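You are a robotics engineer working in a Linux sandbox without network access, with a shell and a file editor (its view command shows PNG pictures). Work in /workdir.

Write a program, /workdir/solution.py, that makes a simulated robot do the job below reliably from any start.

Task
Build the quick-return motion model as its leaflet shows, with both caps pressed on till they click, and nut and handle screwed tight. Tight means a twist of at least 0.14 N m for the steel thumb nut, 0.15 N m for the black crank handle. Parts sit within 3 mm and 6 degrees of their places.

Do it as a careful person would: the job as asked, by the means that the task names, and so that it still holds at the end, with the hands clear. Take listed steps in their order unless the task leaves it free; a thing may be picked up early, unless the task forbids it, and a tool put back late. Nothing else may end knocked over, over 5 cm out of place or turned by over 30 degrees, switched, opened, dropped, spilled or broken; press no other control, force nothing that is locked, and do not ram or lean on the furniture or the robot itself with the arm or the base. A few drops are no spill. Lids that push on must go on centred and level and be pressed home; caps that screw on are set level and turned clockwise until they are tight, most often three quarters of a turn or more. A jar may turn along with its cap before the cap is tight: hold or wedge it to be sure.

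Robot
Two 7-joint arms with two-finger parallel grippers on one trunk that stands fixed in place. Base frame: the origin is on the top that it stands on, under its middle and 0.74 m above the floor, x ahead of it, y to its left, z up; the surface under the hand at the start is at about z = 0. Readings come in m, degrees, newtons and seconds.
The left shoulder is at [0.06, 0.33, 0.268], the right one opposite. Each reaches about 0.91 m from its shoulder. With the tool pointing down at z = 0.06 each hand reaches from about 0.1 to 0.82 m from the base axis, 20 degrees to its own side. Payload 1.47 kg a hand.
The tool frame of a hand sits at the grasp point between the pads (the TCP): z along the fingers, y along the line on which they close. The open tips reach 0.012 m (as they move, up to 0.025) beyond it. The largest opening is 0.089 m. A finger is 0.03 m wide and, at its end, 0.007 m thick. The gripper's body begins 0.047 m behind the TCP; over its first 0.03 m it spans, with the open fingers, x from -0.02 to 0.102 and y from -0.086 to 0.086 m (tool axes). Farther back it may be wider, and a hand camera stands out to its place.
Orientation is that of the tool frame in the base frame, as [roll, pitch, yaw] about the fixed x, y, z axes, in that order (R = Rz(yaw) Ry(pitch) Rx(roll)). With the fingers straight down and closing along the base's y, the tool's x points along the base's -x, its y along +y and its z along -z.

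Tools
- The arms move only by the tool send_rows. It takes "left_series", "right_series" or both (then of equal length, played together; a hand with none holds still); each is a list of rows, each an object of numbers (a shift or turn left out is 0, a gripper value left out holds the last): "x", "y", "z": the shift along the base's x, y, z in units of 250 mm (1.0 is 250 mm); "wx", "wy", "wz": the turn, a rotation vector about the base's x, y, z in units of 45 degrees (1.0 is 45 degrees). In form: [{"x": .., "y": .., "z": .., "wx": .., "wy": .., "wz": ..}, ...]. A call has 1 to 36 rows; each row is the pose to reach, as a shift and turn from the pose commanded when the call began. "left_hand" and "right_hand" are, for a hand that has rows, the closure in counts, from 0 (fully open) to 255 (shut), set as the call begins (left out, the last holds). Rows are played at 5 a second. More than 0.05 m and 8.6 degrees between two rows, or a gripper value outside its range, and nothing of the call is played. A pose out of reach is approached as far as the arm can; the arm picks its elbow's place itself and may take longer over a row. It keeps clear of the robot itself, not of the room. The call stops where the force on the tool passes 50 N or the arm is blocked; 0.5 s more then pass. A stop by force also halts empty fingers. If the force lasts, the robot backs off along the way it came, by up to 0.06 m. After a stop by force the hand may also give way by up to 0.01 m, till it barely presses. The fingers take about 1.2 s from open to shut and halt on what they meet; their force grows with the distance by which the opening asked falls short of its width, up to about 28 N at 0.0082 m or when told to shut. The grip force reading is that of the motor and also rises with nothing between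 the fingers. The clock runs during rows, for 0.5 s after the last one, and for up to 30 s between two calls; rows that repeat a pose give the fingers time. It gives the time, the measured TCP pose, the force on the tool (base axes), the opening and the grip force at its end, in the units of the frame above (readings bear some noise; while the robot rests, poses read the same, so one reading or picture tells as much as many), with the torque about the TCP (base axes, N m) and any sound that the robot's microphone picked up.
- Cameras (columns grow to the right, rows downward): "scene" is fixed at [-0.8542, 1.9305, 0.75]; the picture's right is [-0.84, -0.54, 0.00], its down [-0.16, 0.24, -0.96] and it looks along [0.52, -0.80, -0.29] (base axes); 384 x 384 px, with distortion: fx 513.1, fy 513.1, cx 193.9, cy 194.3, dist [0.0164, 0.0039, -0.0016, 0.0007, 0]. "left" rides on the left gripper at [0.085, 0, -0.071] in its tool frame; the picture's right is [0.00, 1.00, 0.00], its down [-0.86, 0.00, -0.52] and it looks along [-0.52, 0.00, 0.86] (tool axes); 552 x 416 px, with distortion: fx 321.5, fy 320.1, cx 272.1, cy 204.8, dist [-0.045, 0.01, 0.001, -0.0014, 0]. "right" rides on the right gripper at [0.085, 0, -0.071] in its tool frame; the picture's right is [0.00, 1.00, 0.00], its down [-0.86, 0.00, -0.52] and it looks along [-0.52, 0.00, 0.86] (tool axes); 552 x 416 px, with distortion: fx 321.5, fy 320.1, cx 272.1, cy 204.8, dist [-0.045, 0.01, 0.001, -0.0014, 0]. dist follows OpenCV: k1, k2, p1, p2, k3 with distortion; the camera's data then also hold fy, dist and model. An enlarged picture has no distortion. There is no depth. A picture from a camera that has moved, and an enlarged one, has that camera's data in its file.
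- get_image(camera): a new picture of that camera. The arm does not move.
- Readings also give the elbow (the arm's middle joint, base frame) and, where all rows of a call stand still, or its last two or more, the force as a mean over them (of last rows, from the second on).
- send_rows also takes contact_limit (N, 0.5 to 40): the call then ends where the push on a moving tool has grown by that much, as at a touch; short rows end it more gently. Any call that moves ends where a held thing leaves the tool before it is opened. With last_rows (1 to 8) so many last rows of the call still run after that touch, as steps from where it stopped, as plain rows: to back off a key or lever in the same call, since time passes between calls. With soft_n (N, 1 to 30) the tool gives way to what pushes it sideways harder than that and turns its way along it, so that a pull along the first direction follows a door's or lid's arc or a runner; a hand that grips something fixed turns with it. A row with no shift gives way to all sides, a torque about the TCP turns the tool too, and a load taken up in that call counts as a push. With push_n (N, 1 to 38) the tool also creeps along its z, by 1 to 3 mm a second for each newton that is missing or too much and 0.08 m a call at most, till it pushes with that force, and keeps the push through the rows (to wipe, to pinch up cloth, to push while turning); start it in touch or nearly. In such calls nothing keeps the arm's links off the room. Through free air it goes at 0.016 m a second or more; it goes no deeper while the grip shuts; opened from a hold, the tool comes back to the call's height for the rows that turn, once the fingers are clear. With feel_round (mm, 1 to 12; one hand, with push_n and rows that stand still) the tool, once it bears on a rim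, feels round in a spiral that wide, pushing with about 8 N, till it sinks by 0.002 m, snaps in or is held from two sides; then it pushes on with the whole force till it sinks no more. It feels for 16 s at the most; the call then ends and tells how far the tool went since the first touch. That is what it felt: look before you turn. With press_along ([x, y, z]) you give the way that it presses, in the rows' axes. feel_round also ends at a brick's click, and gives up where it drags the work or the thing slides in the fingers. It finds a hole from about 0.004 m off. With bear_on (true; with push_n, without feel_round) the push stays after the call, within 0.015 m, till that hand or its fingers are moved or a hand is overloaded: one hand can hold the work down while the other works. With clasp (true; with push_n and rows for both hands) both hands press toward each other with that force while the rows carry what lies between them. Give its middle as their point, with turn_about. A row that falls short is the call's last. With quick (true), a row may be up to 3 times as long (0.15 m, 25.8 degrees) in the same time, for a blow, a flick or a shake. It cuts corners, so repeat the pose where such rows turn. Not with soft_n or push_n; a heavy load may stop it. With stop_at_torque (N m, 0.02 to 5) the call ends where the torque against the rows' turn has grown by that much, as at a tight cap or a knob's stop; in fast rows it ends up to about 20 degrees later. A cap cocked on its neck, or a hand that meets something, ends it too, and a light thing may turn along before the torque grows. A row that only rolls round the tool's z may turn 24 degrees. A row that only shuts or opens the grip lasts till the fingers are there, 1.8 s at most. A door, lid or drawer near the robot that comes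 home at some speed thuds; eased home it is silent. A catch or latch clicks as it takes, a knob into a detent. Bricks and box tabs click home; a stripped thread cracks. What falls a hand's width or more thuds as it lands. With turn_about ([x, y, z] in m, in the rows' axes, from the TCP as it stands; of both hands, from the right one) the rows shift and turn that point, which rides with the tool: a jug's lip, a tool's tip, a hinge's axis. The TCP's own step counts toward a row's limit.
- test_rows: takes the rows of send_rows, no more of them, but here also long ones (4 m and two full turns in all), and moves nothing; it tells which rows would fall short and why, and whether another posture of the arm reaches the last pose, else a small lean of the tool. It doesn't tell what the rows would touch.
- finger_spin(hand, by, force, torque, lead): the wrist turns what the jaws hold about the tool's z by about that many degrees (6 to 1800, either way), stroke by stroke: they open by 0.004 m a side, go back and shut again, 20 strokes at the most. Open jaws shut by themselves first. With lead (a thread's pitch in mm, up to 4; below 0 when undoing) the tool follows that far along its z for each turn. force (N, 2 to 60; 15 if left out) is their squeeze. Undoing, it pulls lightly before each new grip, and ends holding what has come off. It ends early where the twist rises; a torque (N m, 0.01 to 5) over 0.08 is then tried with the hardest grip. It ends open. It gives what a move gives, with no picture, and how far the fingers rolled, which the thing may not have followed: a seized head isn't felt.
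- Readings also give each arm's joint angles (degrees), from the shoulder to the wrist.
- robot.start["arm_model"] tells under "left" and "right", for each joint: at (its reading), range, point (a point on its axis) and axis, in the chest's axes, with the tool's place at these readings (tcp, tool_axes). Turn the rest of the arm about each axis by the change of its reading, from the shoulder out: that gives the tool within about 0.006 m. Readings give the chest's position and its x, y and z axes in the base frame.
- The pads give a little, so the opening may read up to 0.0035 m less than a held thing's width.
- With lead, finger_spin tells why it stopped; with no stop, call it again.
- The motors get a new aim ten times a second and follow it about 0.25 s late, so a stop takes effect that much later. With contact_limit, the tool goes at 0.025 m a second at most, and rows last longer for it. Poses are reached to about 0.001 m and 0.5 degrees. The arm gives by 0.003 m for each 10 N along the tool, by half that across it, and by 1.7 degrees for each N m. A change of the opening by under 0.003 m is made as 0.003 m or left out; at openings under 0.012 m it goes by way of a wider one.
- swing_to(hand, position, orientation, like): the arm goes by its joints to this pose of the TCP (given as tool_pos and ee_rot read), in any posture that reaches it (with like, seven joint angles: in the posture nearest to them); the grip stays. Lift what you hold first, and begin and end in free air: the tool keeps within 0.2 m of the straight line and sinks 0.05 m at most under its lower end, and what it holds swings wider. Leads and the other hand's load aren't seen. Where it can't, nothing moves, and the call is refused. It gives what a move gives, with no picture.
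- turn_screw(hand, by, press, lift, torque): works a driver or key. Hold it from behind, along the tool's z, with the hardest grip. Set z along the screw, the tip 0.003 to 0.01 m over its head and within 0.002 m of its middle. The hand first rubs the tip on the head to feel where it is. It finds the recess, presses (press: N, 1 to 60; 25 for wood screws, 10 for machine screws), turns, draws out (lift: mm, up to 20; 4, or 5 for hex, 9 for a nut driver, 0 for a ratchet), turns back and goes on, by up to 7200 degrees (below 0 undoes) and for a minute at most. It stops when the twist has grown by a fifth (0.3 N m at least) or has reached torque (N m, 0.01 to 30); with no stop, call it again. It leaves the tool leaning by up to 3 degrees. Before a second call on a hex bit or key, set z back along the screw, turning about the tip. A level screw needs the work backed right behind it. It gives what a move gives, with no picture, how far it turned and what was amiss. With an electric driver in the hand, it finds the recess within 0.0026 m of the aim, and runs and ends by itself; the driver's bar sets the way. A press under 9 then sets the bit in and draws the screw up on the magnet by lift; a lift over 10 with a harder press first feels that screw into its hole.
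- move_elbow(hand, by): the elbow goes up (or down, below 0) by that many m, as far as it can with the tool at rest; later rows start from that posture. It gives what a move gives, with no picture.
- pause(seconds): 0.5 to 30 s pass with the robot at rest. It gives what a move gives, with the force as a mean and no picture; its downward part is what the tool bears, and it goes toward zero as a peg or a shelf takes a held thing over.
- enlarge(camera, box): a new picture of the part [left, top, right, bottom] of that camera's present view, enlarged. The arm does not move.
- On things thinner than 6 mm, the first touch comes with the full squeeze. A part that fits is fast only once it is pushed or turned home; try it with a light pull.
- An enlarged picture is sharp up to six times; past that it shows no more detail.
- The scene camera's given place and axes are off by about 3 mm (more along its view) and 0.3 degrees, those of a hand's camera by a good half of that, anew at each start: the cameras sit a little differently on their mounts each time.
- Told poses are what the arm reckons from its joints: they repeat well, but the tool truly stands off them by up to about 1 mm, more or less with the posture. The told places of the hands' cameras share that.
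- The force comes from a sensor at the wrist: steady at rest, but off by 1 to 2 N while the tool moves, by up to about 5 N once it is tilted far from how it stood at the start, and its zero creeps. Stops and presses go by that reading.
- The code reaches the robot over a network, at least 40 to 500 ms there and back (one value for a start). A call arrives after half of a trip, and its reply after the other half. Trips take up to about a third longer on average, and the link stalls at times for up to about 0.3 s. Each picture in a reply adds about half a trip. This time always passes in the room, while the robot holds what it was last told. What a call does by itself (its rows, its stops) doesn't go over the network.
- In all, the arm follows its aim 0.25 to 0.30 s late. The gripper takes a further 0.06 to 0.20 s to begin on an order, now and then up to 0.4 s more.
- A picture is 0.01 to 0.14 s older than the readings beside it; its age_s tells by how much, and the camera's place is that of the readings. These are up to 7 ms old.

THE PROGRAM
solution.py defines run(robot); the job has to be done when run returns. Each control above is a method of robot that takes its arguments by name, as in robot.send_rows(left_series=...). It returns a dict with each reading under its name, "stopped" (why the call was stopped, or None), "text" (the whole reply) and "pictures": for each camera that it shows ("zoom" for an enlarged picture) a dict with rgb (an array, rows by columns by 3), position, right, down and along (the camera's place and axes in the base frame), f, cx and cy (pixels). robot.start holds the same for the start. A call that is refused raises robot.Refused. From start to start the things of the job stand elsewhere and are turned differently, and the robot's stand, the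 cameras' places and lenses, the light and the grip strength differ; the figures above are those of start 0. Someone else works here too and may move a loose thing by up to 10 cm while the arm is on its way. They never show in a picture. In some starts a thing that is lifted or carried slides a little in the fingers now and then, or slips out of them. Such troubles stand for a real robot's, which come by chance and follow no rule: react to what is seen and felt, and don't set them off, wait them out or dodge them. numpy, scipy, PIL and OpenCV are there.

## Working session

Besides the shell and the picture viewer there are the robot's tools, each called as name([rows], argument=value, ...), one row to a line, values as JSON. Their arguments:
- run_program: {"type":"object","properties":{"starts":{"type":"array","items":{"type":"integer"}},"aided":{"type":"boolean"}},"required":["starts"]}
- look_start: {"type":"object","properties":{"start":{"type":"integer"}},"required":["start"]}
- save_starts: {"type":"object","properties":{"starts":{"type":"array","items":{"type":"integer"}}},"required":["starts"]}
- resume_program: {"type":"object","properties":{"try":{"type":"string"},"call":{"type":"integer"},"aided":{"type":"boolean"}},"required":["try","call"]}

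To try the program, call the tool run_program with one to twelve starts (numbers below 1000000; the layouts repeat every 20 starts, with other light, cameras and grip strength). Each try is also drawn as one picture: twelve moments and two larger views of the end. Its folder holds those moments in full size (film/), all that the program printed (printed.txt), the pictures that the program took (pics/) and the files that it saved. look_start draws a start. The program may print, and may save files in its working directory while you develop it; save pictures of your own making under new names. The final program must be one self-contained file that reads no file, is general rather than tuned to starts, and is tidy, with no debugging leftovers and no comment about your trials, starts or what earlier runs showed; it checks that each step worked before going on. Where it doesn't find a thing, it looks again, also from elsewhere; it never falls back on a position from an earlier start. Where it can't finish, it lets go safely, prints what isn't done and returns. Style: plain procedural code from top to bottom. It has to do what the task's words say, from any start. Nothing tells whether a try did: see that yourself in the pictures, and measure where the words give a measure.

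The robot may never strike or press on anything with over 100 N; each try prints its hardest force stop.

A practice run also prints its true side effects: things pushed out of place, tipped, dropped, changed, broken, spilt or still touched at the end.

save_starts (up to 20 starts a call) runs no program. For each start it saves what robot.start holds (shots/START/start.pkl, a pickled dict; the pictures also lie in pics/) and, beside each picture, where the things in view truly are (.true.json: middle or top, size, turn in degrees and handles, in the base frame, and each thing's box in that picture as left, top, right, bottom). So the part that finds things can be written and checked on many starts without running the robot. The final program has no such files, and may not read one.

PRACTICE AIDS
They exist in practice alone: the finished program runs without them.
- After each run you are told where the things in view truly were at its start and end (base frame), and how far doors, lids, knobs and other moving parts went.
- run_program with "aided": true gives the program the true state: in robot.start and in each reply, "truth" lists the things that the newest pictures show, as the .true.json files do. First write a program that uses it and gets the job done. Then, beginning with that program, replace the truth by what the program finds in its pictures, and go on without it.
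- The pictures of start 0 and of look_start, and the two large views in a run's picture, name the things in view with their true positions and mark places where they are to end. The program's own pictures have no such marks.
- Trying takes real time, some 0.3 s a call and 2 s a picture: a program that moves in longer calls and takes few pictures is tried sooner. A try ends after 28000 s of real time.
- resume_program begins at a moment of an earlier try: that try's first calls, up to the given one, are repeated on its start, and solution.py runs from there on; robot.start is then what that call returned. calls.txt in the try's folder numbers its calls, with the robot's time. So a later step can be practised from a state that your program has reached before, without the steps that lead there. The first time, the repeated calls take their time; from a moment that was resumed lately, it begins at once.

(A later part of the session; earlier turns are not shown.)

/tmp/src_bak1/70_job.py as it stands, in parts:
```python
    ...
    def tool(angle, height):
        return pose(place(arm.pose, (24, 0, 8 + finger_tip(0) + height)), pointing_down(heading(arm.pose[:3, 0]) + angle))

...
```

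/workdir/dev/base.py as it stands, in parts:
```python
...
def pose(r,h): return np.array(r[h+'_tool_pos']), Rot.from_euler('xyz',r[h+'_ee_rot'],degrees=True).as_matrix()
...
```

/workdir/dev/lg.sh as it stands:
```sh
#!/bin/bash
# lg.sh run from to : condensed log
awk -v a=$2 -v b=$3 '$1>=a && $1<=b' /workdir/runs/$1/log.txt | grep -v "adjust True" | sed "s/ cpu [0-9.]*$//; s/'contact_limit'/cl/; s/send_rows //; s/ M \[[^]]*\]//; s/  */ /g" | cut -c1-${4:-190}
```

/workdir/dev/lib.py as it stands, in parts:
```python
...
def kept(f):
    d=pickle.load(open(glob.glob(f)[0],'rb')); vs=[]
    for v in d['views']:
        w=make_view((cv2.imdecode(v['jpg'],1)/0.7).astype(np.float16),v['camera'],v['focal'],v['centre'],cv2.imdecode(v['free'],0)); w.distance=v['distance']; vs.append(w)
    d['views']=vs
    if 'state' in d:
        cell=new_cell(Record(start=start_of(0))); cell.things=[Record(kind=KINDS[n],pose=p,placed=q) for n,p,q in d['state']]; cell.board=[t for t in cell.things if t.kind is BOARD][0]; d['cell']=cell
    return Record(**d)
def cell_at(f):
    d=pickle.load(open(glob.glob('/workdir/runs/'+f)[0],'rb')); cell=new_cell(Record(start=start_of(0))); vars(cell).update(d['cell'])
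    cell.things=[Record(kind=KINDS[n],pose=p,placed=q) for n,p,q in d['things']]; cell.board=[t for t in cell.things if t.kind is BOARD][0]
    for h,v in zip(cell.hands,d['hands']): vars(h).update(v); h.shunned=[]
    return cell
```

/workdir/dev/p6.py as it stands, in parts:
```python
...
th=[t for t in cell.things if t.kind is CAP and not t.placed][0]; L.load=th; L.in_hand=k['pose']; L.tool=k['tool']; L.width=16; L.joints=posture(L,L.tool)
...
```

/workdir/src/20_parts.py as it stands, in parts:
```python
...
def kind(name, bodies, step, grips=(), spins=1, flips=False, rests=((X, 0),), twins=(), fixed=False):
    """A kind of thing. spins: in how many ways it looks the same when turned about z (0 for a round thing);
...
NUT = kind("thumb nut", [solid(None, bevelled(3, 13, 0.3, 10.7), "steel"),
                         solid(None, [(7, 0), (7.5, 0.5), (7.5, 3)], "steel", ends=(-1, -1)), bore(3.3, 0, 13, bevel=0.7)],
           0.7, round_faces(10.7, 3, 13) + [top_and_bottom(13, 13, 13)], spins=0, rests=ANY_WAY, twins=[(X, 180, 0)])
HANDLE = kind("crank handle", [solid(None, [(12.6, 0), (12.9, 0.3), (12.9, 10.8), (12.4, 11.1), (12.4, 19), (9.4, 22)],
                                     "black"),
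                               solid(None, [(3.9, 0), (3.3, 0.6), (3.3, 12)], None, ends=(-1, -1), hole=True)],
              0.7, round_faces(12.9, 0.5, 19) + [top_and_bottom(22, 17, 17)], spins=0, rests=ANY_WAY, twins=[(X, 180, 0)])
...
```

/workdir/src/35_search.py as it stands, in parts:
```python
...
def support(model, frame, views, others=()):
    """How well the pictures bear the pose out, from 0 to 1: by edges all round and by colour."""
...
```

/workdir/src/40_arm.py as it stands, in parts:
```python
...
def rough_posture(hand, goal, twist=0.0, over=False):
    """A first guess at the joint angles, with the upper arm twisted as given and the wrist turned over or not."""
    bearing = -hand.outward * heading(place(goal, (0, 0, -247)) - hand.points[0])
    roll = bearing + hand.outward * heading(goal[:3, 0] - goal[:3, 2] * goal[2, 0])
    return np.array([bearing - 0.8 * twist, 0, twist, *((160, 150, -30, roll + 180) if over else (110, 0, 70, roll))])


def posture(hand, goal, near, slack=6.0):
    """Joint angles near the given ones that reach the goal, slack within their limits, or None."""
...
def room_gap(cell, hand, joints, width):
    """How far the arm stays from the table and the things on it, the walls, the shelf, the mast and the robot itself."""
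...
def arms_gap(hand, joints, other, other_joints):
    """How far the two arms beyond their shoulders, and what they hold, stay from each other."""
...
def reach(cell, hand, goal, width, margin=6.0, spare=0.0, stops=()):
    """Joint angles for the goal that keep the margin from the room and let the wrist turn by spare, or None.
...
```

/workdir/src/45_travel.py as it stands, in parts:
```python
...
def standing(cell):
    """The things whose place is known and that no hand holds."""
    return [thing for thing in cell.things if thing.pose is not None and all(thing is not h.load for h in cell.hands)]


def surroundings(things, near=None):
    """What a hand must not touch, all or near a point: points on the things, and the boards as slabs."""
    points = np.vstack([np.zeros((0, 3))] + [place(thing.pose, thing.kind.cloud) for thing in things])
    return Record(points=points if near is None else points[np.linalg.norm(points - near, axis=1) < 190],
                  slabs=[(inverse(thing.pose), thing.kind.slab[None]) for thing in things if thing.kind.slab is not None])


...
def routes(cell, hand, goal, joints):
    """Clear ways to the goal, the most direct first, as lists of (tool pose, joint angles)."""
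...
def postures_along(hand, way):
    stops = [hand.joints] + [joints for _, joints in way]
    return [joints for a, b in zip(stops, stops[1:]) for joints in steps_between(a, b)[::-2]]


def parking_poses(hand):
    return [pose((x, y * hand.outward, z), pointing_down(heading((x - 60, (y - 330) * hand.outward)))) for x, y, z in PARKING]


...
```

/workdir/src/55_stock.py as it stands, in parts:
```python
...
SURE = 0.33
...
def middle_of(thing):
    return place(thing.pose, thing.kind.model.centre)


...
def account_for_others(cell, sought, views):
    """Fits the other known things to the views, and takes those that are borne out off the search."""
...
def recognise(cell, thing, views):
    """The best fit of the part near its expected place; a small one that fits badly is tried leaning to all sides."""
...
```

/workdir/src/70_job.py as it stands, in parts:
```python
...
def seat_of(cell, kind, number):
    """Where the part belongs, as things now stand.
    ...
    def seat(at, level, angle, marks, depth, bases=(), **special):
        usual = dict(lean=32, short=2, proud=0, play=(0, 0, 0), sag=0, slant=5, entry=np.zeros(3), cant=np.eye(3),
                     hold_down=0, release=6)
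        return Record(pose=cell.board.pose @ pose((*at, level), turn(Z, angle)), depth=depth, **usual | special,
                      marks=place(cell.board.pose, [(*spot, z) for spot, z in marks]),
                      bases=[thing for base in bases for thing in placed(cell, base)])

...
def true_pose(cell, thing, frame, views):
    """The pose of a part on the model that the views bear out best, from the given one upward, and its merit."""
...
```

View /workdir/runs/046_start106/s0518_insp_thumb_nut.jpg

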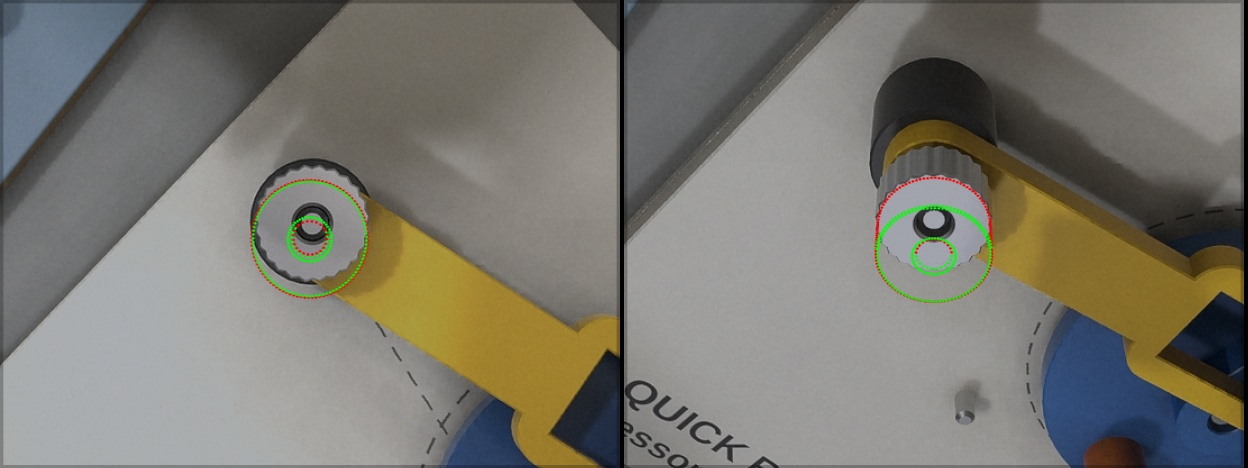

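```bash
cd /workdir && cat src/35_search.py | sed -n 1,215p; grep -n "NUT = \|HANDLE = " -A7 src/20_parts.py; cat dev/lib.py
```

```text
# ---------------------------------------------------------------- finding things in pictures

HUES = {"red": (1.0, -0.08, 16), "orange": (0.55, -0.6, 16), "yellow": (0.13, -0.75, 15), "brass": (0.2, -0.9, 15),
        "green": (-0.5, -0.42, 25), "blue": (-0.38, 0.42, 25), "sky": (-0.14, 0.14, 35), "wood": (0.2, -0.27, 22)}
DIRECTIONS = 8


def ramp(values, low, high):
    return np.clip((values - low) / (high - low), 0, 1)


def coarse(view):
    """The view at about a pixel a millimetre, with maps of its colours and of its edges by direction."""
    if view.coarse is None:
        ratio = min(1.0, (1.1 if view.distance > 300 else 1.8) * view.distance / view.focal)
        rgb = cv2.resize(view.rgb.astype(np.float32), None, fx=ratio, fy=ratio, interpolation=cv2.INTER_AREA)
        free = cv2.resize(view.free * 255, rgb.shape[1::-1], interpolation=cv2.INTER_AREA) == 255
        small = make_view(rgb, view.camera, view.focal * ratio, (view.centre + 0.5) * ratio - 0.5, free.astype(np.uint8))
        small.scale = small.focal / view.distance
        logs = np.log(np.maximum(rgb, 0) + 5)
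        small.chroma = logs[..., [0, 2]] - logs[..., 1:2]
        ground = cv2.resize(np.uint8(np.clip(rgb[..., 1], 0, 255)), None, fx=0.25, fy=0.25, interpolation=cv2.INTER_AREA)
        ground = cv2.resize(cv2.medianBlur(ground, int(7 * small.scale) * 2 + 1), rgb.shape[1::-1])
        small.lightness = (rgb[..., 1] + 5) / (ground + np.float32(5))
        gx, gy, bright = slopes(rgb, 0)
        xx, xy, yy = (gx * gx).sum(2), (gx * gy).sum(2), (gy * gy).sum(2)
        strength, angle = np.sqrt(xx + yy), np.arctan2(2 * xy, xx - yy) / 2
        sharp = np.maximum(strength - 0.6 * cv2.blur(strength, (9, 9)) - 0.3, 0)
        sharp = free * sharp / (sharp + 1 + 0.015 * bright)
        layers = [np.uint8(255 * sharp * ramp(np.abs(np.cos(angle - np.pi * i / DIRECTIONS)), 0.8, 0.95))
                  for i in range(DIRECTIONS)]
        small.edges = np.array([cv2.GaussianBlur(cv2.dilate(layer, np.ones((3, 3))), (0, 0), 0.8) for layer in layers])
        small.open, small.rgb = small.free.copy(), None
        view.coarse = small
    return view.coarse


def likeness(small, colour):
    """How much each pixel of a coarse view looks like the colour, from 0 to 255."""
    if colour not in small.likeness:
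        depth = np.hypot(small.chroma[..., 0], small.chroma[..., 1])
        if colour in HUES:
            red, blue, spread = HUES[colour]
            usual = float(np.hypot(red, blue))
            cosine = (small.chroma[..., 0] * red + small.chroma[..., 1] * blue) / (depth * usual + 1e-6)
            like = ramp(cosine, *np.cos(np.radians([1.6 * spread, 0.7 * spread])).tolist())
            like *= ramp(depth / usual, *((0.55, 0.75) if colour == "blue" else (0.3, 0.6)))
            like *= ramp(depth / usual, 2.2, 1.7) if colour in ("sky", "wood") else 1
        else:
            like = ramp(depth, 0.2, 0.09)
            like *= ramp(small.lightness, 0.85, 1.25) if colour == "white" else 1
            like = (0.5 + 0.5 * like) * ramp(depth, 0.3, 0.2) * ramp(small.lightness, 1.05, 0.7) if colour == "black" else like
        small.likeness[colour] = np.uint8(255 * like * small.open)
    return small.likeness[colour]


def draw_evenly(weights, count):
    """For each row of weights, the numbers of count entries, spread evenly by weight."""
    totals = np.cumsum(weights + 1e-9, axis=1, dtype=float)
    rows = np.arange(len(weights))[:, None]
    marks = np.searchsorted((totals / totals[:, -1:] + rows).ravel(), rows + (np.arange(count) + 0.5) / count)
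    return marks - rows * weights.shape[1]


def match_outlines(model, rotations, small, centre, shifts):
    """How well the model fits, for each rotation (rows) and each shift in pixels from the centre (columns)."""
    sight = unit(small.camera[:3, 3] - centre) @ rotations
    a, b = sight @ model.face_a.T > 0, sight @ model.face_b.T > 0
    across = np.sqrt(np.maximum(1 - (sight @ model.tangent.T) ** 2, 0))
    rim = draw_evenly(((a != b) + 0.3 * (a & b & model.crease)) * across * model.length, 48)
    skin = np.flatnonzero(model.coloured)[::1 + model.coloured.sum() // 400]
    skin = skin[draw_evenly(np.maximum(sight @ model.normal[skin].T, 0), 20)]
    outward = model.face_a[rim] + model.face_b[rim]
    outward = unit(outward - sight[:, None] * (outward * sight[:, None]).sum(2, keepdims=True))
    edge, ahead, inner, outer = [project(small, centre + (points - model.centre) @ rotations.transpose(0, 2, 1))[0]
                                 for points in (model.edge[rim], model.edge[rim] + model.tangent[rim], model.skin[skin],
                                                (model.edge[rim] + 3.5 * outward)[:, ::3])]
    run = ahead - edge
    layer = np.round(np.arctan2(run[..., 0], -run[..., 1]) / np.pi * DIRECTIONS).astype(int) % DIRECTIONS
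    low = np.floor(np.minimum(edge.min((0, 1)), outer.min((0, 1))) + shifts.min(0)).astype(int) - 9
    size = np.ceil(np.maximum(edge.max((0, 1)), outer.max((0, 1))) + shifts.max(0)).astype(int) + 9 - low
    maps = np.array([cv2.warpAffine(image, np.c_[np.eye(2), -low], size.tolist(), flags=cv2.INTER_NEAREST)
                     for image in (*small.edges, likeness(small, model.colour))]).ravel()
    steps = np.round(shifts).astype(int) @ (1, size[0])
    merit = np.zeros((len(rotations), len(shifts)), np.float32)
    for pixels, layers, weight in ((edge, layer, 1.0), (inner, DIRECTIONS, 0.5), (outer, DIRECTIONS, -0.2)):
        for cells in (np.round(pixels - low).astype(int) @ (1, size[0]) + layers * size.prod()).T:
            merit += maps[cells[:, None] + steps] * np.float32(weight / 255 / pixels.shape[1])
    return merit


def onto_level(view, pixels, level):
    """The points at the given height that show at the pixels."""
    rays = np.c_[(pixels - view.centre) / view.focal, np.ones(len(pixels))] @ view.camera[:3, :3].T
    return view.camera[:3, 3] + rays * ((level - view.camera[2, 3]) / np.minimum(rays[:, 2], -1e-3))[:, None]


def likely_spots(kind, small, level, region):
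    """Pixels where the middle of such a thing may be, in groups that are seen from nearly the same side."""
    model = kind.model
    window = (int(small.scale * np.clip(model.radius, 7, 30)) | 1,) * 2
    likely = cv2.blur(likeness(small, model.colour), window) > (25 if model.colour in HUES else 50)
    if kind.slab is None:
        likely &= cv2.dilate(small.edges.max(0), np.ones(window)) > 75
    stride = int(small.scale * (2.2 if kind.slab is None else 4.5))
    pixels = np.argwhere(likely[::stride, ::stride])[:, ::-1] * stride
    points = onto_level(small, pixels, level)
    wanted = region(points)
    pixels, points = pixels[wanted], points[wanted]
    cells = np.floor(pixels / (small.focal * (0.25 if kind.slab is None else 0.6))) @ (1, 100)
    return [(pixels[cells == cell], points[cells == cell]) for cell in np.unique(cells)]


def resting_turns(kind, rest):
    spins = kind.spins if abs(rest[2, 2]) > 0.5 else 1
    count = 1 if spins == 0 else int(np.clip(1.4 * kind.model.radius, 24, 240) / spins)
    return np.array([turn(Z, 360 / max(spins, 1) * i / count) @ rest for i in range(count)])


def rough_poses(kind, view, floor, region):
    """The best matches of the thing as it may rest on the floor: rows of (merit, pose, view)."""
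    small, model, found = coarse(view), kind.model, []
    for rest in kind.rests:
        rotations, level = resting_turns(kind, rest), floor - ((kind.cloud - model.centre) @ rest[2]).min()
        for pixels, points in likely_spots(kind, small, level, region):
            centre = points.mean(0)
            merit = match_outlines(model, rotations, small, centre, pixels - project(small, centre)[0])
            best = merit.max(0)
            for _ in range(3):
                spot = best.argmax()
                rotation = rotations[merit[:, spot].argmax()]
                found.append((best[spot], pose(points[spot] - rotation @ model.centre, rotation), view))
                best[np.linalg.norm(points - points[spot], axis=1) < 12] = -1
    return found


def best_tilt(kind, frame, view):
    """The best match among poses that are tilted, turned and shifted a little from the given one."""
    small, model = coarse(view), kind.model
    half = np.diff(model.bounds, axis=0)[0] / 2
    limits = np.minimum(np.array([18, 20, 6]) / np.array([max(half[1:]), max(half[::2]), max(half[:2])]), 0.8)
    draws = np.random.default_rng(0).uniform(-1, 1, (700, 3))
    draws = np.vstack([np.zeros(3), draws[np.linalg.norm(draws[:, :2], axis=1) < 1] * (1, 1, kind.spins > 0)])
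    rotations = frame[:3, :3] @ Rotation.from_rotvec(draws * limits).as_matrix()
    shifts = np.array(list(itertools.product(range(-4, 5), repeat=2))) * round(small.scale)
    centre = place(frame, model.centre)
    merit = match_outlines(model, rotations, small, centre, shifts)
    merit -= 0.06 * np.linalg.norm(draws[:, :2], axis=1, keepdims=True)
    row, column = np.unravel_index(merit.argmax(), merit.shape)
    centre = onto_level(small, project(small, centre)[0] + shifts[[column]], centre[2])[0]
    return merit.max(), pose(centre - rotations[row] @ model.centre, rotations[row])


def cover_of(small, points, grow):
    """The pixels of a coarse view on which the points fall, with the gaps between them closed."""
    cover = np.zeros(small.free.shape, np.uint8)
    pixels = np.round(project(small, points)[0]).astype(int)
    pixels = pixels[((pixels >= 0) & (pixels < cover.shape[::-1])).all(1)]
    cover[pixels[:, 1], pixels[:, 0]] = 1
    return cv2.dilate(cover, np.ones((int(2 * grow * small.scale) | 1,) * 2)) > 0


def explain(views, thing):
    """Takes a thing that has been found out of the maps in which the others are sought."""
    model, slab = thing.kind.model, thing.kind.slab
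    points = np.vstack([model.edge, model.skin])
    points = points if slab is None else points[points[:, 2] > slab[1, 2] + 0.1]
    for small in map(coarse, views):
        cover = cover_of(small, place(thing.pose, points), 1.2)
        small.edges[:, cover] //= 3
        if slab is not None:
            small.edges[:, cover_of(small, place(thing.pose, model.edge), 2.5)] //= 2
        small.open[cover] = 0
        small.likeness.clear()


def distinct(m):
    """The lengths of matched edge points, shared among those that lie on one edge of the picture."""
    pixels = m.pixels / m.scale
    crowd = np.array([m.length[near].sum() for near in cKDTree(pixels).query_ball_point(pixels, 0.9)])
    return m.length / np.maximum(crowd / 1.8, 1)


def support(model, frame, views, others=()):
    """How well the pictures bear the pose out, from 0 to 1: by edges all round and by colour."""
    total, weights, colours, seen, evidence = 0.0, 1e-3, [[]], 0.0, 0.0
    for view in views:
        index, outline = edges_in_view(model, frame, view, others)
        if len(index) < 6:
            continue
        small, m = coarse(view), match_edges(model, frame, view, index, 0.6)
        rim = project(small, m.points)[0]
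        met = m.clear * np.exp(-0.5 * (m.miss / (0.25 + 0.6 / m.scale)) ** 2) * (0.4 + 0.6 * sample(small.open, rim))
        lengths = m.length * np.where(outline, 1.0, 0.4)
        outward = (model.face_a[index] + model.face_b[index]) @ frame[:3, :3].T
        out = m.direction * np.sign((m.direction * outward).sum(1, keepdims=True)) @ view.camera[:3, :3]
        sector = (np.arctan2(out[:, 1], out[:, 0]) / np.pi * 4 + 4).astype(int) % 8
        shares = lengths / (np.bincount(sector, lengths)[sector] + 3) ** 0.65
        total, weights = total + met @ shares, weights + shares.sum()
        evidence += distinct(m) @ (met - 0.3)
        facing = ((place(inverse(frame), view.camera[:3, 3]) - model.skin) * model.normal).sum(1) > 0
        skin = np.flatnonzero(facing & model.coloured)
        skin = skin[::1 + len(skin) // 200]
        skin = skin[visible(model, frame, view, model.skin[skin], others)]
        if len(skin):
            colours.append(sample(likeness(small, model.colour), project(small, place(frame, model.skin[skin]))[0]) / 255)
            seen = max(seen, sample(view.free, project(view, place(frame, model.edge[::7]))[0]).mean())
    colours = np.concatenate(colours)
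    fit = Record(edges=total / weights, colour=colours.mean() if len(colours) else 0.0, seen=seen, evidence=evidence)
    fit.score = fit.edges * (0.4 + 0.6 * ramp(fit.colour, 0, 0.6)) * ramp(seen, 0, 0.6)
    return fit


def same_pose(kind, a, b, distance, angle):
    if np.linalg.norm(place(a, kind.model.centre) - place(b, kind.model.centre)) > distance:
126:NUT = kind("thumb nut", [solid(None, bevelled(3, 13, 0.3, 10.7), "steel"),
127-                         solid(None, [(7, 0), (7.5, 0.5), (7.5, 3)], "steel", ends=(-1, -1)), bore(3.3, 0, 13, bevel=0.7)],
128-           0.7, round_faces(10.7, 3, 13) + [top_and_bottom(13, 13, 13)], spins=0, rests=ANY_WAY, twins=[(X, 180, 0)])
129:HANDLE = kind("crank handle", [solid(None, [(12.6, 0), (12.9, 0.3), (12.9, 10.8), (12.4, 11.1), (12.4, 19), (9.4, 22)],
130-                                     "black"),
131-                               solid(None, [(3.9, 0), (3.3, 0.6), (3.3, 12)], None, ends=(-1, -1), hole=True)],
132-              0.7, round_faces(12.9, 0.5, 19) + [top_and_bottom(22, 17, 17)], spins=0, rests=ANY_WAY, twins=[(X, 180, 0)])
133-DOUBLE_ARROW = kind("double arrow", double_arrow_bodies(), 1.0,
134-                    [faces(13, 28, 0, 12, (x, 0), cost=abs(x) / 30) for x in (0, -8, 8, -14, 14)]
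135-                    + [faces(13, 10, 0, 12, (x, 0), cost=1.5) for x in (-21, -17, 17, 21)]
136-                    + [top_and_bottom(12, 28, 13, (x, 0)) for x in (0, -18, 18)], spins=2, flips=True, rests=FACE_OR_SIDE)
import glob,pickle,json,sys,time
for f in sorted(glob.glob('/workdir/src/*.py')): exec(compile(open(f).read(),f,'exec'))
def start_of(s): return pickle.load(open(f'/workdir/shots/{s}/start.pkl','rb'))
def truth_of(s):
    seen={}
    for c in ['scene','left','right']:
        for t in json.load(open(f'/workdir/shots/{s%20}/pics/000_{c}.true.json'))['things']: seen[(t['name'],tuple(t['centre']))]=t
    return list(seen.values())
np.set_printoptions(precision=2,suppress=True,linewidth=200)
def draw(view,items,k=1,others=(),im=None):
    if im is None: im=cv2.resize(np.clip(view.rgb[:,:,::-1],0,255).astype(np.uint8),None,fx=k,fy=k,interpolation=cv2.INTER_CUBIC)
    for model,T in items:
        idx,out=edges_in_view(model,T,view,others,most=3000)
        px=(project(view,place(T,model.edge[idx]))[0]+0.5)*k-0.5
        for p,o in zip(px,out): cv2.circle(im,(int(round(p[0]*16)),int(round(p[1]*16))),12,(0,0,255) if o else (0,255,0),-1,cv2.LINE_AA,4)
    return im
def sheet(ims,cols=2,out='/workdir/v/a.png',k=1):
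    H=max(i.shape[0] for i in ims); W=max(i.shape[1] for i in ims)
    ims=[cv2.copyMakeBorder(i,0,H-i.shape[0],0,W-i.shape[1],0) for i in ims]
    while len(ims)%cols: ims=ims+[np.zeros_like(ims[0])]
    im=np.vstack([np.hstack(ims[i:i+cols]) for i in range(0,len(ims),cols)])
    cv2.imwrite(out,cv2.resize(im,None,fx=k,fy=k,interpolation=cv2.INTER_AREA))
def bundle(make,p,obs,free,reaches,K,sig=0.1,quiet=False):
    """obs: [views,T,T0]; K 6x6 prior stiffness"""
    p0=dict(p)
    for reach in reaches:
        m=make(p); D=[]; key=lambda m: np.c_[m.edge,4*m.face_a,4*m.face_b]
        for k in free:
            q=dict(p); q[k]+=0.05; m2=make(q); d,i=cKDTree(key(m2)).query(key(m))
            dd=m2.edge[i]-m.edge; dd-=m2.tangent[i]*(dd*m2.tangent[i]).sum(1,keepdims=True); dd/=0.05
            dd[np.linalg.norm(dd,axis=1)>2.2]=0; D.append(dd)
        D=np.array(D).reshape(len(free),len(m.edge),3); n=len(free); N=n+6*len(obs); H=np.zeros((N,N)); g=np.zeros(N); blocks=[]
        for j,(vs,T,T0) in enumerate(obs):
            c=place(T,m.centre); s=n+6*j; cols=np.r_[:n,s:s+6]
            for v in vs:
                idx,out=edges_in_view(m,T,v,most=3000)
                if len(idx)<5: continue
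                r=match_edges(m,T,v,idx,reach)
                blocks.append((cols,np.c_[np.einsum('kmi,mi->mk',D[:,idx]@T[:3,:3].T,r.direction),r.direction,np.cross(r.points-c,r.direction)],r.miss,r.clear*np.minimum(r.length,1)))
            H[s:s+6,s:s+6]+=K; g[s:s+6]+=K@np.r_[place(T0,m.centre)-c,Rotation.from_matrix(T0[:3,:3]@T[:3,:3].T).as_rotvec()]
        for i,k in enumerate(free): H[i,i]+=sig; g[i]+=sig*(p0[k]-p[k])
        st=np.zeros(N)
        for so in (.6,.35,.25):
            A=H.copy(); b=g.copy()
            for cols,J,ms,ws in blocks:
                w=ws/(1+((ms-J@st[cols])/(so*reach))**2)**2; A[np.ix_(cols,cols)]+=J.T*w@J; b[cols]+=J.T*w@ms
            st=np.linalg.solve(A,b)
        for i,k in enumerate(free): p[k]+=st[i]
        for j,o in enumerate(obs):
            s=st[n+6*j:][:6]; o[1]=shifted(turned_about(o[1],place(o[1],m.centre),Rotation.from_rotvec(s[3:]).as_matrix()),s[:3])
    print(' '.join(f'{k}={p[k]:.2f}' for k in free))
    return make(p)
def survey_of(s):
    d=pickle.load(open(f'/workdir/data/survey{s}.pkl','rb')); M=pickle.load(open('/workdir/data/mounts.pkl','rb')); st=start_of(0)
    cell=Record(hands=[new_hand(n,st) for n in ('left','right')]); take_readings(cell,st); vs=[]
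    for h in cell.hands: h.tool=pose((0,0,-5000))
    for v in d['views']:
        h=cell.hands[v['hand']=='right']; rgb=v['rgb'].astype(np.float32); h.tool=v['tool']; h.mount=M[s,h.name]
        w=make_view(rgb,camera_of(h,h.tool),v['focal'],v['centre'],cv2.erode((rgb.sum(2)>3).astype(np.uint8),np.ones((13,13)),borderValue=0))
        h.width=OPEN; w.distance=420; blank_out_robot(cell,h,w); h.tool=pose((0,0,-5000)); w.hand=h.name; w.y=v['y']; vs.append(w)
    return vs,d['truth']
NAMES={'motion board':BOARD,'parts board':TRAY,'blue crank wheel':WHEEL,'orange timing pin':PIN,'yellow slotted arm':ARM,'brass slide block':BLOCK,'guide rail':RAIL,'green ram':RAM,'black link':LINK,'curved red arrow':CURVED_ARROW,'double red arrow':DOUBLE_ARROW,'white push cap':CAP,'steel thumb nut':NUT,'black crank handle':HANDLE}
def balanced(s):
    vs,ts=survey_of(s)
    for h in ('left','right'):
        px=np.vstack([v.rgb[::8,::8][v.free[::8,::8]>0] for v in vs if v.hand==h][:1])+5; w=px[:,0]/px[:,2]
        k=(w>np.percentile(w,45))&(w<np.percentile(w,90)); g=np.median(px[k]/px[k][:,1:2],0)/(1.02,1,0.97)
        for v in vs:
            if v.hand==h: v.rgb/=g.astype(np.float32)
    return vs,ts
def tilt(T): return angle_between(T[:3,2],Z)
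KINDS={k.name:k for k in list(NAMES.values())+[REST,HOLDER]}
def kept(f):
    d=pickle.load(open(glob.glob(f)[0],'rb')); vs=[]
    for v in d['views']:
        w=make_view((cv2.imdecode(v['jpg'],1)/0.7).astype(np.float16),v['camera'],v['focal'],v['centre'],cv2.imdecode(v['free'],0)); w.distance=v['distance']; vs.append(w)
    d['views']=vs
    if 'state' in d:
        cell=new_cell(Record(start=start_of(0))); cell.things=[Record(kind=KINDS[n],pose=p,placed=q) for n,p,q in d['state']]; cell.board=[t for t in cell.things if t.kind is BOARD][0]; d['cell']=cell
    return Record(**d)
def cell_at(f):
    d=pickle.load(open(glob.glob('/workdir/runs/'+f)[0],'rb')); cell=new_cell(Record(start=start_of(0))); vars(cell).update(d['cell'])
    cell.things=[Record(kind=KINDS[n],pose=p,placed=q) for n,p,q in d['things']]; cell.board=[t for t in cell.things if t.kind is BOARD][0]
    for h,v in zip(cell.hands,d['hands']): vars(h).update(v); h.shunned=[]
    return cell
```

```bash
cd /workdir && cat runs/0[34]*/log.txt | grep "\. finger_spin" | sed -E "s/.*'by': (-?[0-9]+).*\} \| ([^{]*)\{.*rolled': '([-0-9.]*)', 'strokes': '([0-9]*)'.*/\1 \2|\3 \4/" | awk -F'|' '{split($2,a," "); k=$1; n[k]++; if(k!~/^1800 *$/) s[k]=s[k] " " int(a[1]) "/" a[2]} END{for(k in n) print n[k], k, substr(s[k],1,900)}'; grep -A3 -B3 "finger_spin" runs/046_start106/calls.txt | tail -12 | cut -c1-300; python3 - <<'EOF'
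exec(open('/workdir/dev/lib.py').read())
cell=cell_at('046_start106/c0484.pkl'); h=cell.hands[0]
for yaw in (-48.5,0,50,85.7,111):
    T=pose((366,-66,73),Rotation.from_euler('xyz',(180,0,yaw),degrees=True).as_matrix())
    print(yaw,reach(cell,h,T,22),posture(h,T,rough_posture(h,T),slack=0))
print(h.limits.T)
EOF
```

```text
62 1800 the twist at the wrist rose to the torque asked for   47/2 131/3 30/2 1049/8 443/7 31/2 421/5 1038/8 132/3 10/2 231/4 43/3 299/9 1/2 206/4 1056/8 242/6 1051/8 134/3 31/2 420/7 10/2 206/4 30/2 133/3 21/2 379/7 31/2 132/3 30/2 133/3 48/2 214/4 10/2 362/5 1038/8 205/4 1040/8 133/3 1038/8 132/3 1049/8 376/5 1038/8 205/4 41/2 206/4 41/2 363/5 1050/8 207/4 23/2 385/9 1048/8 231/4 1040/8 376/5 31/2 10/2 450/7 42/3 132/3
83 1800   
1 1800 the arm has no room for the strokes   240/7
479 715.4 s send_rows
480 717.2 s send_rows
--
505 747.3 s enlarge
506 748.4 s swing_to
507 751.2 s send_rows
508 814.5 s finger_spin
509 874.8 s finger_spin
510 921.0 s finger_spin
511 922.0 s send_rows
512 923.6 s send_rows
513 925.4 s send_rows
-48.5 [ 52.3   18.47   0.   120.93   0.    40.59   3.79] [ 52.3   18.47   0.   120.93   0.    40.59   3.79]
0 [ 52.3   18.47   0.   120.92   0.    40.59  52.29] [ 52.3   18.47   0.   120.92   0.    40.59  52.29]
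50 [ 52.29  18.48   0.   120.92   0.    40.6  102.29] [ 52.29  18.48   0.   120.92   0.    40.6  102.29]
85.7 [ 52.29  18.48   0.   120.91   0.    40.6  137.99] [ 52.29  18.48   0.   120.91   0.    40.6  137.99]
111 [ 52.29  18.48   0.   120.92   0.    40.6  163.29] [ 52.29  18.48   0.   120.92   0.    40.6  163.29]
[[-175. -116. -175.   -3. -175.  -95. -175.]
 [ 175.  118.  175.  181.  175.  178.  175.]]
```

```bash
cd /workdir && cat > dev/q23.py <<'EOF'
exec(open('/workdir/dev/lib.py').read())
d=kept('/workdir/runs/046_start106/k0518*'); cell=d.cell; th=cell.things[d.index]; seat=seat_of(cell,NUT,0)
print('SURE',SURE,'seat',seat.pose[:3,3],'guess',th.pose[:3,3])
p,m=true_pose(cell,th,seat.pose,d.views); print('true_pose',p[:3,3],m)
th.pose=p; account_for_others(cell,th,d.views); b=recognise(cell,th,d.views); print(middle_of(b),vars(b.fit))
print(vars(support(NUT.model,p,d.views)))
for f in sorted(glob.glob('/workdir/runs/046_start10[0-5]/k*seated_[tc][hr][ua]*'))[:14]:
    d=kept(f); cell=d.cell; th=cell.things[d.index]
    if th.kind not in (NUT,HANDLE) or len(d.views)<2: continue
    th.placed=False; p,m=true_pose(cell,th,d.seat,d.views); th.pose=p; account_for_others(cell,th,d.views); b=recognise(cell,th,d.views)
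    print(f[14:40],th.kind.name,'%.2f'%m,(middle_of(b)-middle_of(th)).round(1),'score %.2f e%.2f c%.2f'%(b.fit.score,b.fit.edges,b.fit.colour))
EOF
python3 dev/q23.py; sed -n 215,300p src/35_search.py
```

```text
SURE 0.33 seat [365.76 -66.69  44.6 ] guess [365.72 -66.75  50.58]
true_pose [367.75 -65.12  43.86] 0.623124987220903
[367.86 -65.08  50.42] {'edges': np.float64(0.30313332253789654), 'colour': np.float64(0.09840753981150471), 'seen': np.float64(1.0), 'evidence': np.float64(0.8912208475392582), 'score': np.float64(0.14050805817453035)}
{'edges': np.float64(0.3030128390695611), 'colour': np.float64(0.10164311534669733), 'seen': np.float64(1.0), 'evidence': np.float64(1.3986587115011928), 'score': np.float64(0.15200430458090208)}
046_start100/k0497_seated_ crank handle 0.70 [ 0.  -0.   0.1] score 0.44 e0.65 c0.33
046_start100/k0529_seated_ thumb nut 0.62 [ 0. -0.  0.] score 0.27 e0.41 c0.31
046_start102/k0517_seated_ crank handle 0.62 [ 0.  -0.1 -0. ] score 0.58 e0.62 c0.75
046_start102/k0573_seated_ thumb nut 0.63 [0.1 0.1 0.1] score 0.27 e0.42 c0.30
046_start103/k0495_seated_ crank handle 0.62 [-0. -0.  0.] score 0.35 e0.52 c0.32
046_start103/k0567_seated_ thumb nut 0.60 [ 0.1 -0.  -0. ] score 0.26 e0.40 c0.31
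046_start104/k0588_seated_ crank handle 0.54 [-0.  0.  0.] score 0.52 e0.55 c0.67
046_start104/k0620_seated_ thumb nut 0.62 [-0.   0.1 -0.1] score 0.27 e0.41 c0.30
046_start105/k0574_seated_ crank handle 0.60 [-0.  0.  0.] score 0.57 e0.61 c0.69
    if np.linalg.norm(place(a, kind.model.centre) - place(b, kind.model.centre)) > distance:
        return False
    return min(turn_size((a @ alike)[:3, :3] @ b[:3, :3].T) for alike in kind.alike) < angle


def floor_under(things, points):
    """The height of the table or of the board under each point."""
    heights = np.zeros(len(points))
    for thing in things:
        if thing.kind.slab is not None:
            over = (np.abs(place(inverse(thing.pose), points)[:, :2]) < thing.kind.slab[1, :2] - 1).all(1)
            heights[over] = thing.kind.slab[1, 2]
    return heights


def over_model(things, points):
    return floor_under(things, points) == BOARD_TOP


def height_over_floor(things, kind, frame):
    points = place(frame, kind.cloud)
    return (points[:, 2] - floor_under(things, points)).min()


def dropped(things, kind, frame, view):
    """The pose moved along the line of sight till the thing touches the table or a board."""
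    sight = place(frame, kind.model.centre) - view.camera[:3, 3]
    for _ in range(2):
        frame = shifted(frame, -sight / sight[2] * height_over_floor(things, kind, frame))
    return frame


def scored(things, kind, frame, views, lean):
    """The thing at a pose near the given one that is fitted to all the views, with its score."""
    frame = refine(kind.model, frame, views, (3, 1.5, 0.8, 0.5),
                   prior=belief(frame, (9, 9, 0.5 if kind.fixed else 2.5), (lean, lean, 20)))
    fit, height = support(kind.model, frame, views), height_over_floor(things, kind, frame)
    fit.score *= (0.93 if lean > 1 else 1) * (0.85 if frame[2, 2] < 0 and not kind.flips else 1)
    if not over_model(things, place(frame, [kind.model.centre]))[0]:
        fit.score *= ramp(height, -12, -2.5) * (0.7 + 0.3 * ramp(height, 20, 11))
    return Record(kind=kind, pose=frame, fit=fit, placed=False)


def best_of(found):
    return max(found, key=lambda thing: thing.fit.score)


def fitted(things, kind, frame, view, views, lean):
    """A rough pose from one view, fitted to all the views and scored; lean is how much it may tilt."""
    perched = over_model(things, place(frame, [kind.model.centre]))[0]
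    frame = frame if perched else dropped(things, kind, frame, view)
    frame = refine(kind.model, frame, [view], (3, 1.5), prior=belief(frame, (9, 9, 0.3), (lean, lean, 20)))
    frame = frame if perched else dropped(things, kind, frame, view)
    sight = view.camera[:3, 3] - place(frame, kind.model.centre)
    return best_of(scored(things, kind, shifted(frame, lift * sight / sight[2]), views, lean)
                   for lift in ((0,) if kind.fixed else (0, -6, 6) if perched else (0, 9)))


def candidates(things, kind, views, region, count):
    """Poses of such a thing that the pictures suggest, fitted and scored, best first."""
    rough, kept = [], []
    for view, floor in itertools.product(views, (0,) if kind.fixed else (TRAY_TOP, BOARD_TOP, 30, 45)):
        rough += rough_poses(kind, view, floor,
                             lambda points: region(points) & (over_model(things, points) == (floor > TRAY_TOP)))
    rough.sort(key=lambda row: -row[0])
    for row in rough:
        if row[0] > 0.6 * rough[0][0] and len(kept) < count and \
                not any(same_pose(kind, row[1], other[1], max(10, kind.model.radius / 3), 40) for other in kept):
            kept.append(row)
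    found = []
    for merit, frame, view in kept:
        near = [other for other in views if sample(other.free, project(other, place(frame, kind.cloud[::50]))[0]).any()]
        found.append(fitted(things, kind, frame, view, near, 0.3))
        if not kind.fixed:
            better, frame = best_tilt(kind, frame, view)
            if better > 0.8 * rough[0][0]:
                found.append(fitted(things, kind, frame, view, near, 20))
    return sorted(found, key=lambda thing: -thing.fit.score)


def fits_apart(kind, frame, views):
    """How well each view alone bears the pose out, allowing for small errors in the cameras' places."""
    prior = belief(frame, (1.5, 1.5, 0.5), (1, 1, 2))
    return [support(kind.model, refine(kind.model, frame, [view], (1.5, 0.7, 0.4), prior=prior), [view]) for view in views]
```

```bash
cd /workdir && sed -n 378,392p runs/046_start110/calls.txt; dev/lg.sh 046_start110 378 396 200 | grep -v "TRAVEL FAILED" | head -20; cat > dev/q24.py <<'EOF'
exec(open('/workdir/dev/lib.py').read())
cell=cell_at('046_start110/c0388.pkl'); l,r=cell.hands
for h in cell.hands: print(h.name,h.tool[:3,3],h.joints,h.width,h.bearing,room_gap(cell,h,h.joints,h.width))
print(arms_gap(l,l.joints,r,r.joints))
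around=surroundings(standing(cell))
for goal in parking_poses(l):
    j=reach(cell,l,goal,l.width,margin=20); t=time.time()
    ws=list(itertools.islice(routes(cell,l,goal,j),12)) if j is not None else None
    print(goal[:3,3],j,None if ws is None else [round(min(arms_gap(l,a,r,r.joints) for a in postures_along(l,w))) for w in ws],'%.1f'%(time.time()-t))
EOF
python3 dev/q24.py
```

```text
378 699.0 s send_rows
379 701.0 s send_rows
380 703.2 s send_rows
381 704.5 s swing_to
382 706.5 s send_rows
383 708.8 s send_rows
384 741.4 s swing_to
385 743.2 s swing_to
386 743.7 s enlarge
387 776.1 s swing_to
388 776.7 s enlarge
389 779.7 s swing_to
390 782.3 s swing_to
391 786.1 s swing_to
392 786.6 s enlarge
 388 776 true_pose e0.64 d [ 0.1 -0.7 -1.6] [-3.4 -0.2 -0.5] err [ 0.2 0.4 -0.2] tilt 3/4 arm [2]
 388 776 seated True e0.26 d [ 0.7 -1.3 0. ] truth vs seat err [0.1 1. 1.4] tilt 0/4
 388 776 STEP push cap 0
 394 790 inspect push cap True [346.3 226.8 15.1] s0.74 err [ 0.3 -0.2 0.1] tilt 0/0
 394 790 plan left cost 0.63 open +18 pitch 0 lean 0 yaw -15 at [0. 0. 1.5]
 396 794 grip False w 88.7/16.0
left [138.2 -74.2 140.7] [ 72.1  -4.3   6.8 137.3   1.   46.6  45.8] 88.7 False 19.944097617959713
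right [393.  -65.9 109.1] [-18.7  17.2  65.4 127.1 -32.7  59.6 -34.3] 88.4 False 116.44595250787444
68.52419338466841
[400. 340. 320.] [ -1.7  -27.1    0.   127.55   0.    79.55  -0.01] [-52, -64, -65, -57, -53, -56, 11, 6, -51, -50, 12, 12] 0.4
[350. 500. 320.] [-30.4  -27.88   0.   128.14   0.    79.75  -0.01] [-53, -61, -59, -55, -47, -60, 16, 7, -52, -2, -52, 12] 0.5
[220. 620. 320.] [-61.12 -28.86   0.   128.86   0.    80.    -0.01] [-56, -56, -55, -60, -56, -54, -62, -61, 19, -52, 8, -52] 0.4
[330. 340. 440.] [ -2.15 -34.8    0.   112.58   0.   102.23  -0.02] [-46, -51, -52, -47, -43, -47, 16, 8, -47, -45, 12, 12] 0.4
[ 60. 700. 330.] [-90.   -21.13   0.   121.17   0.    79.96   0.  ] [-58, -59, -50, -56, -65, -49, -65, -54, 17, -51, 6, -54] 0.5
[470. 400. 420.] None None 0.0
```

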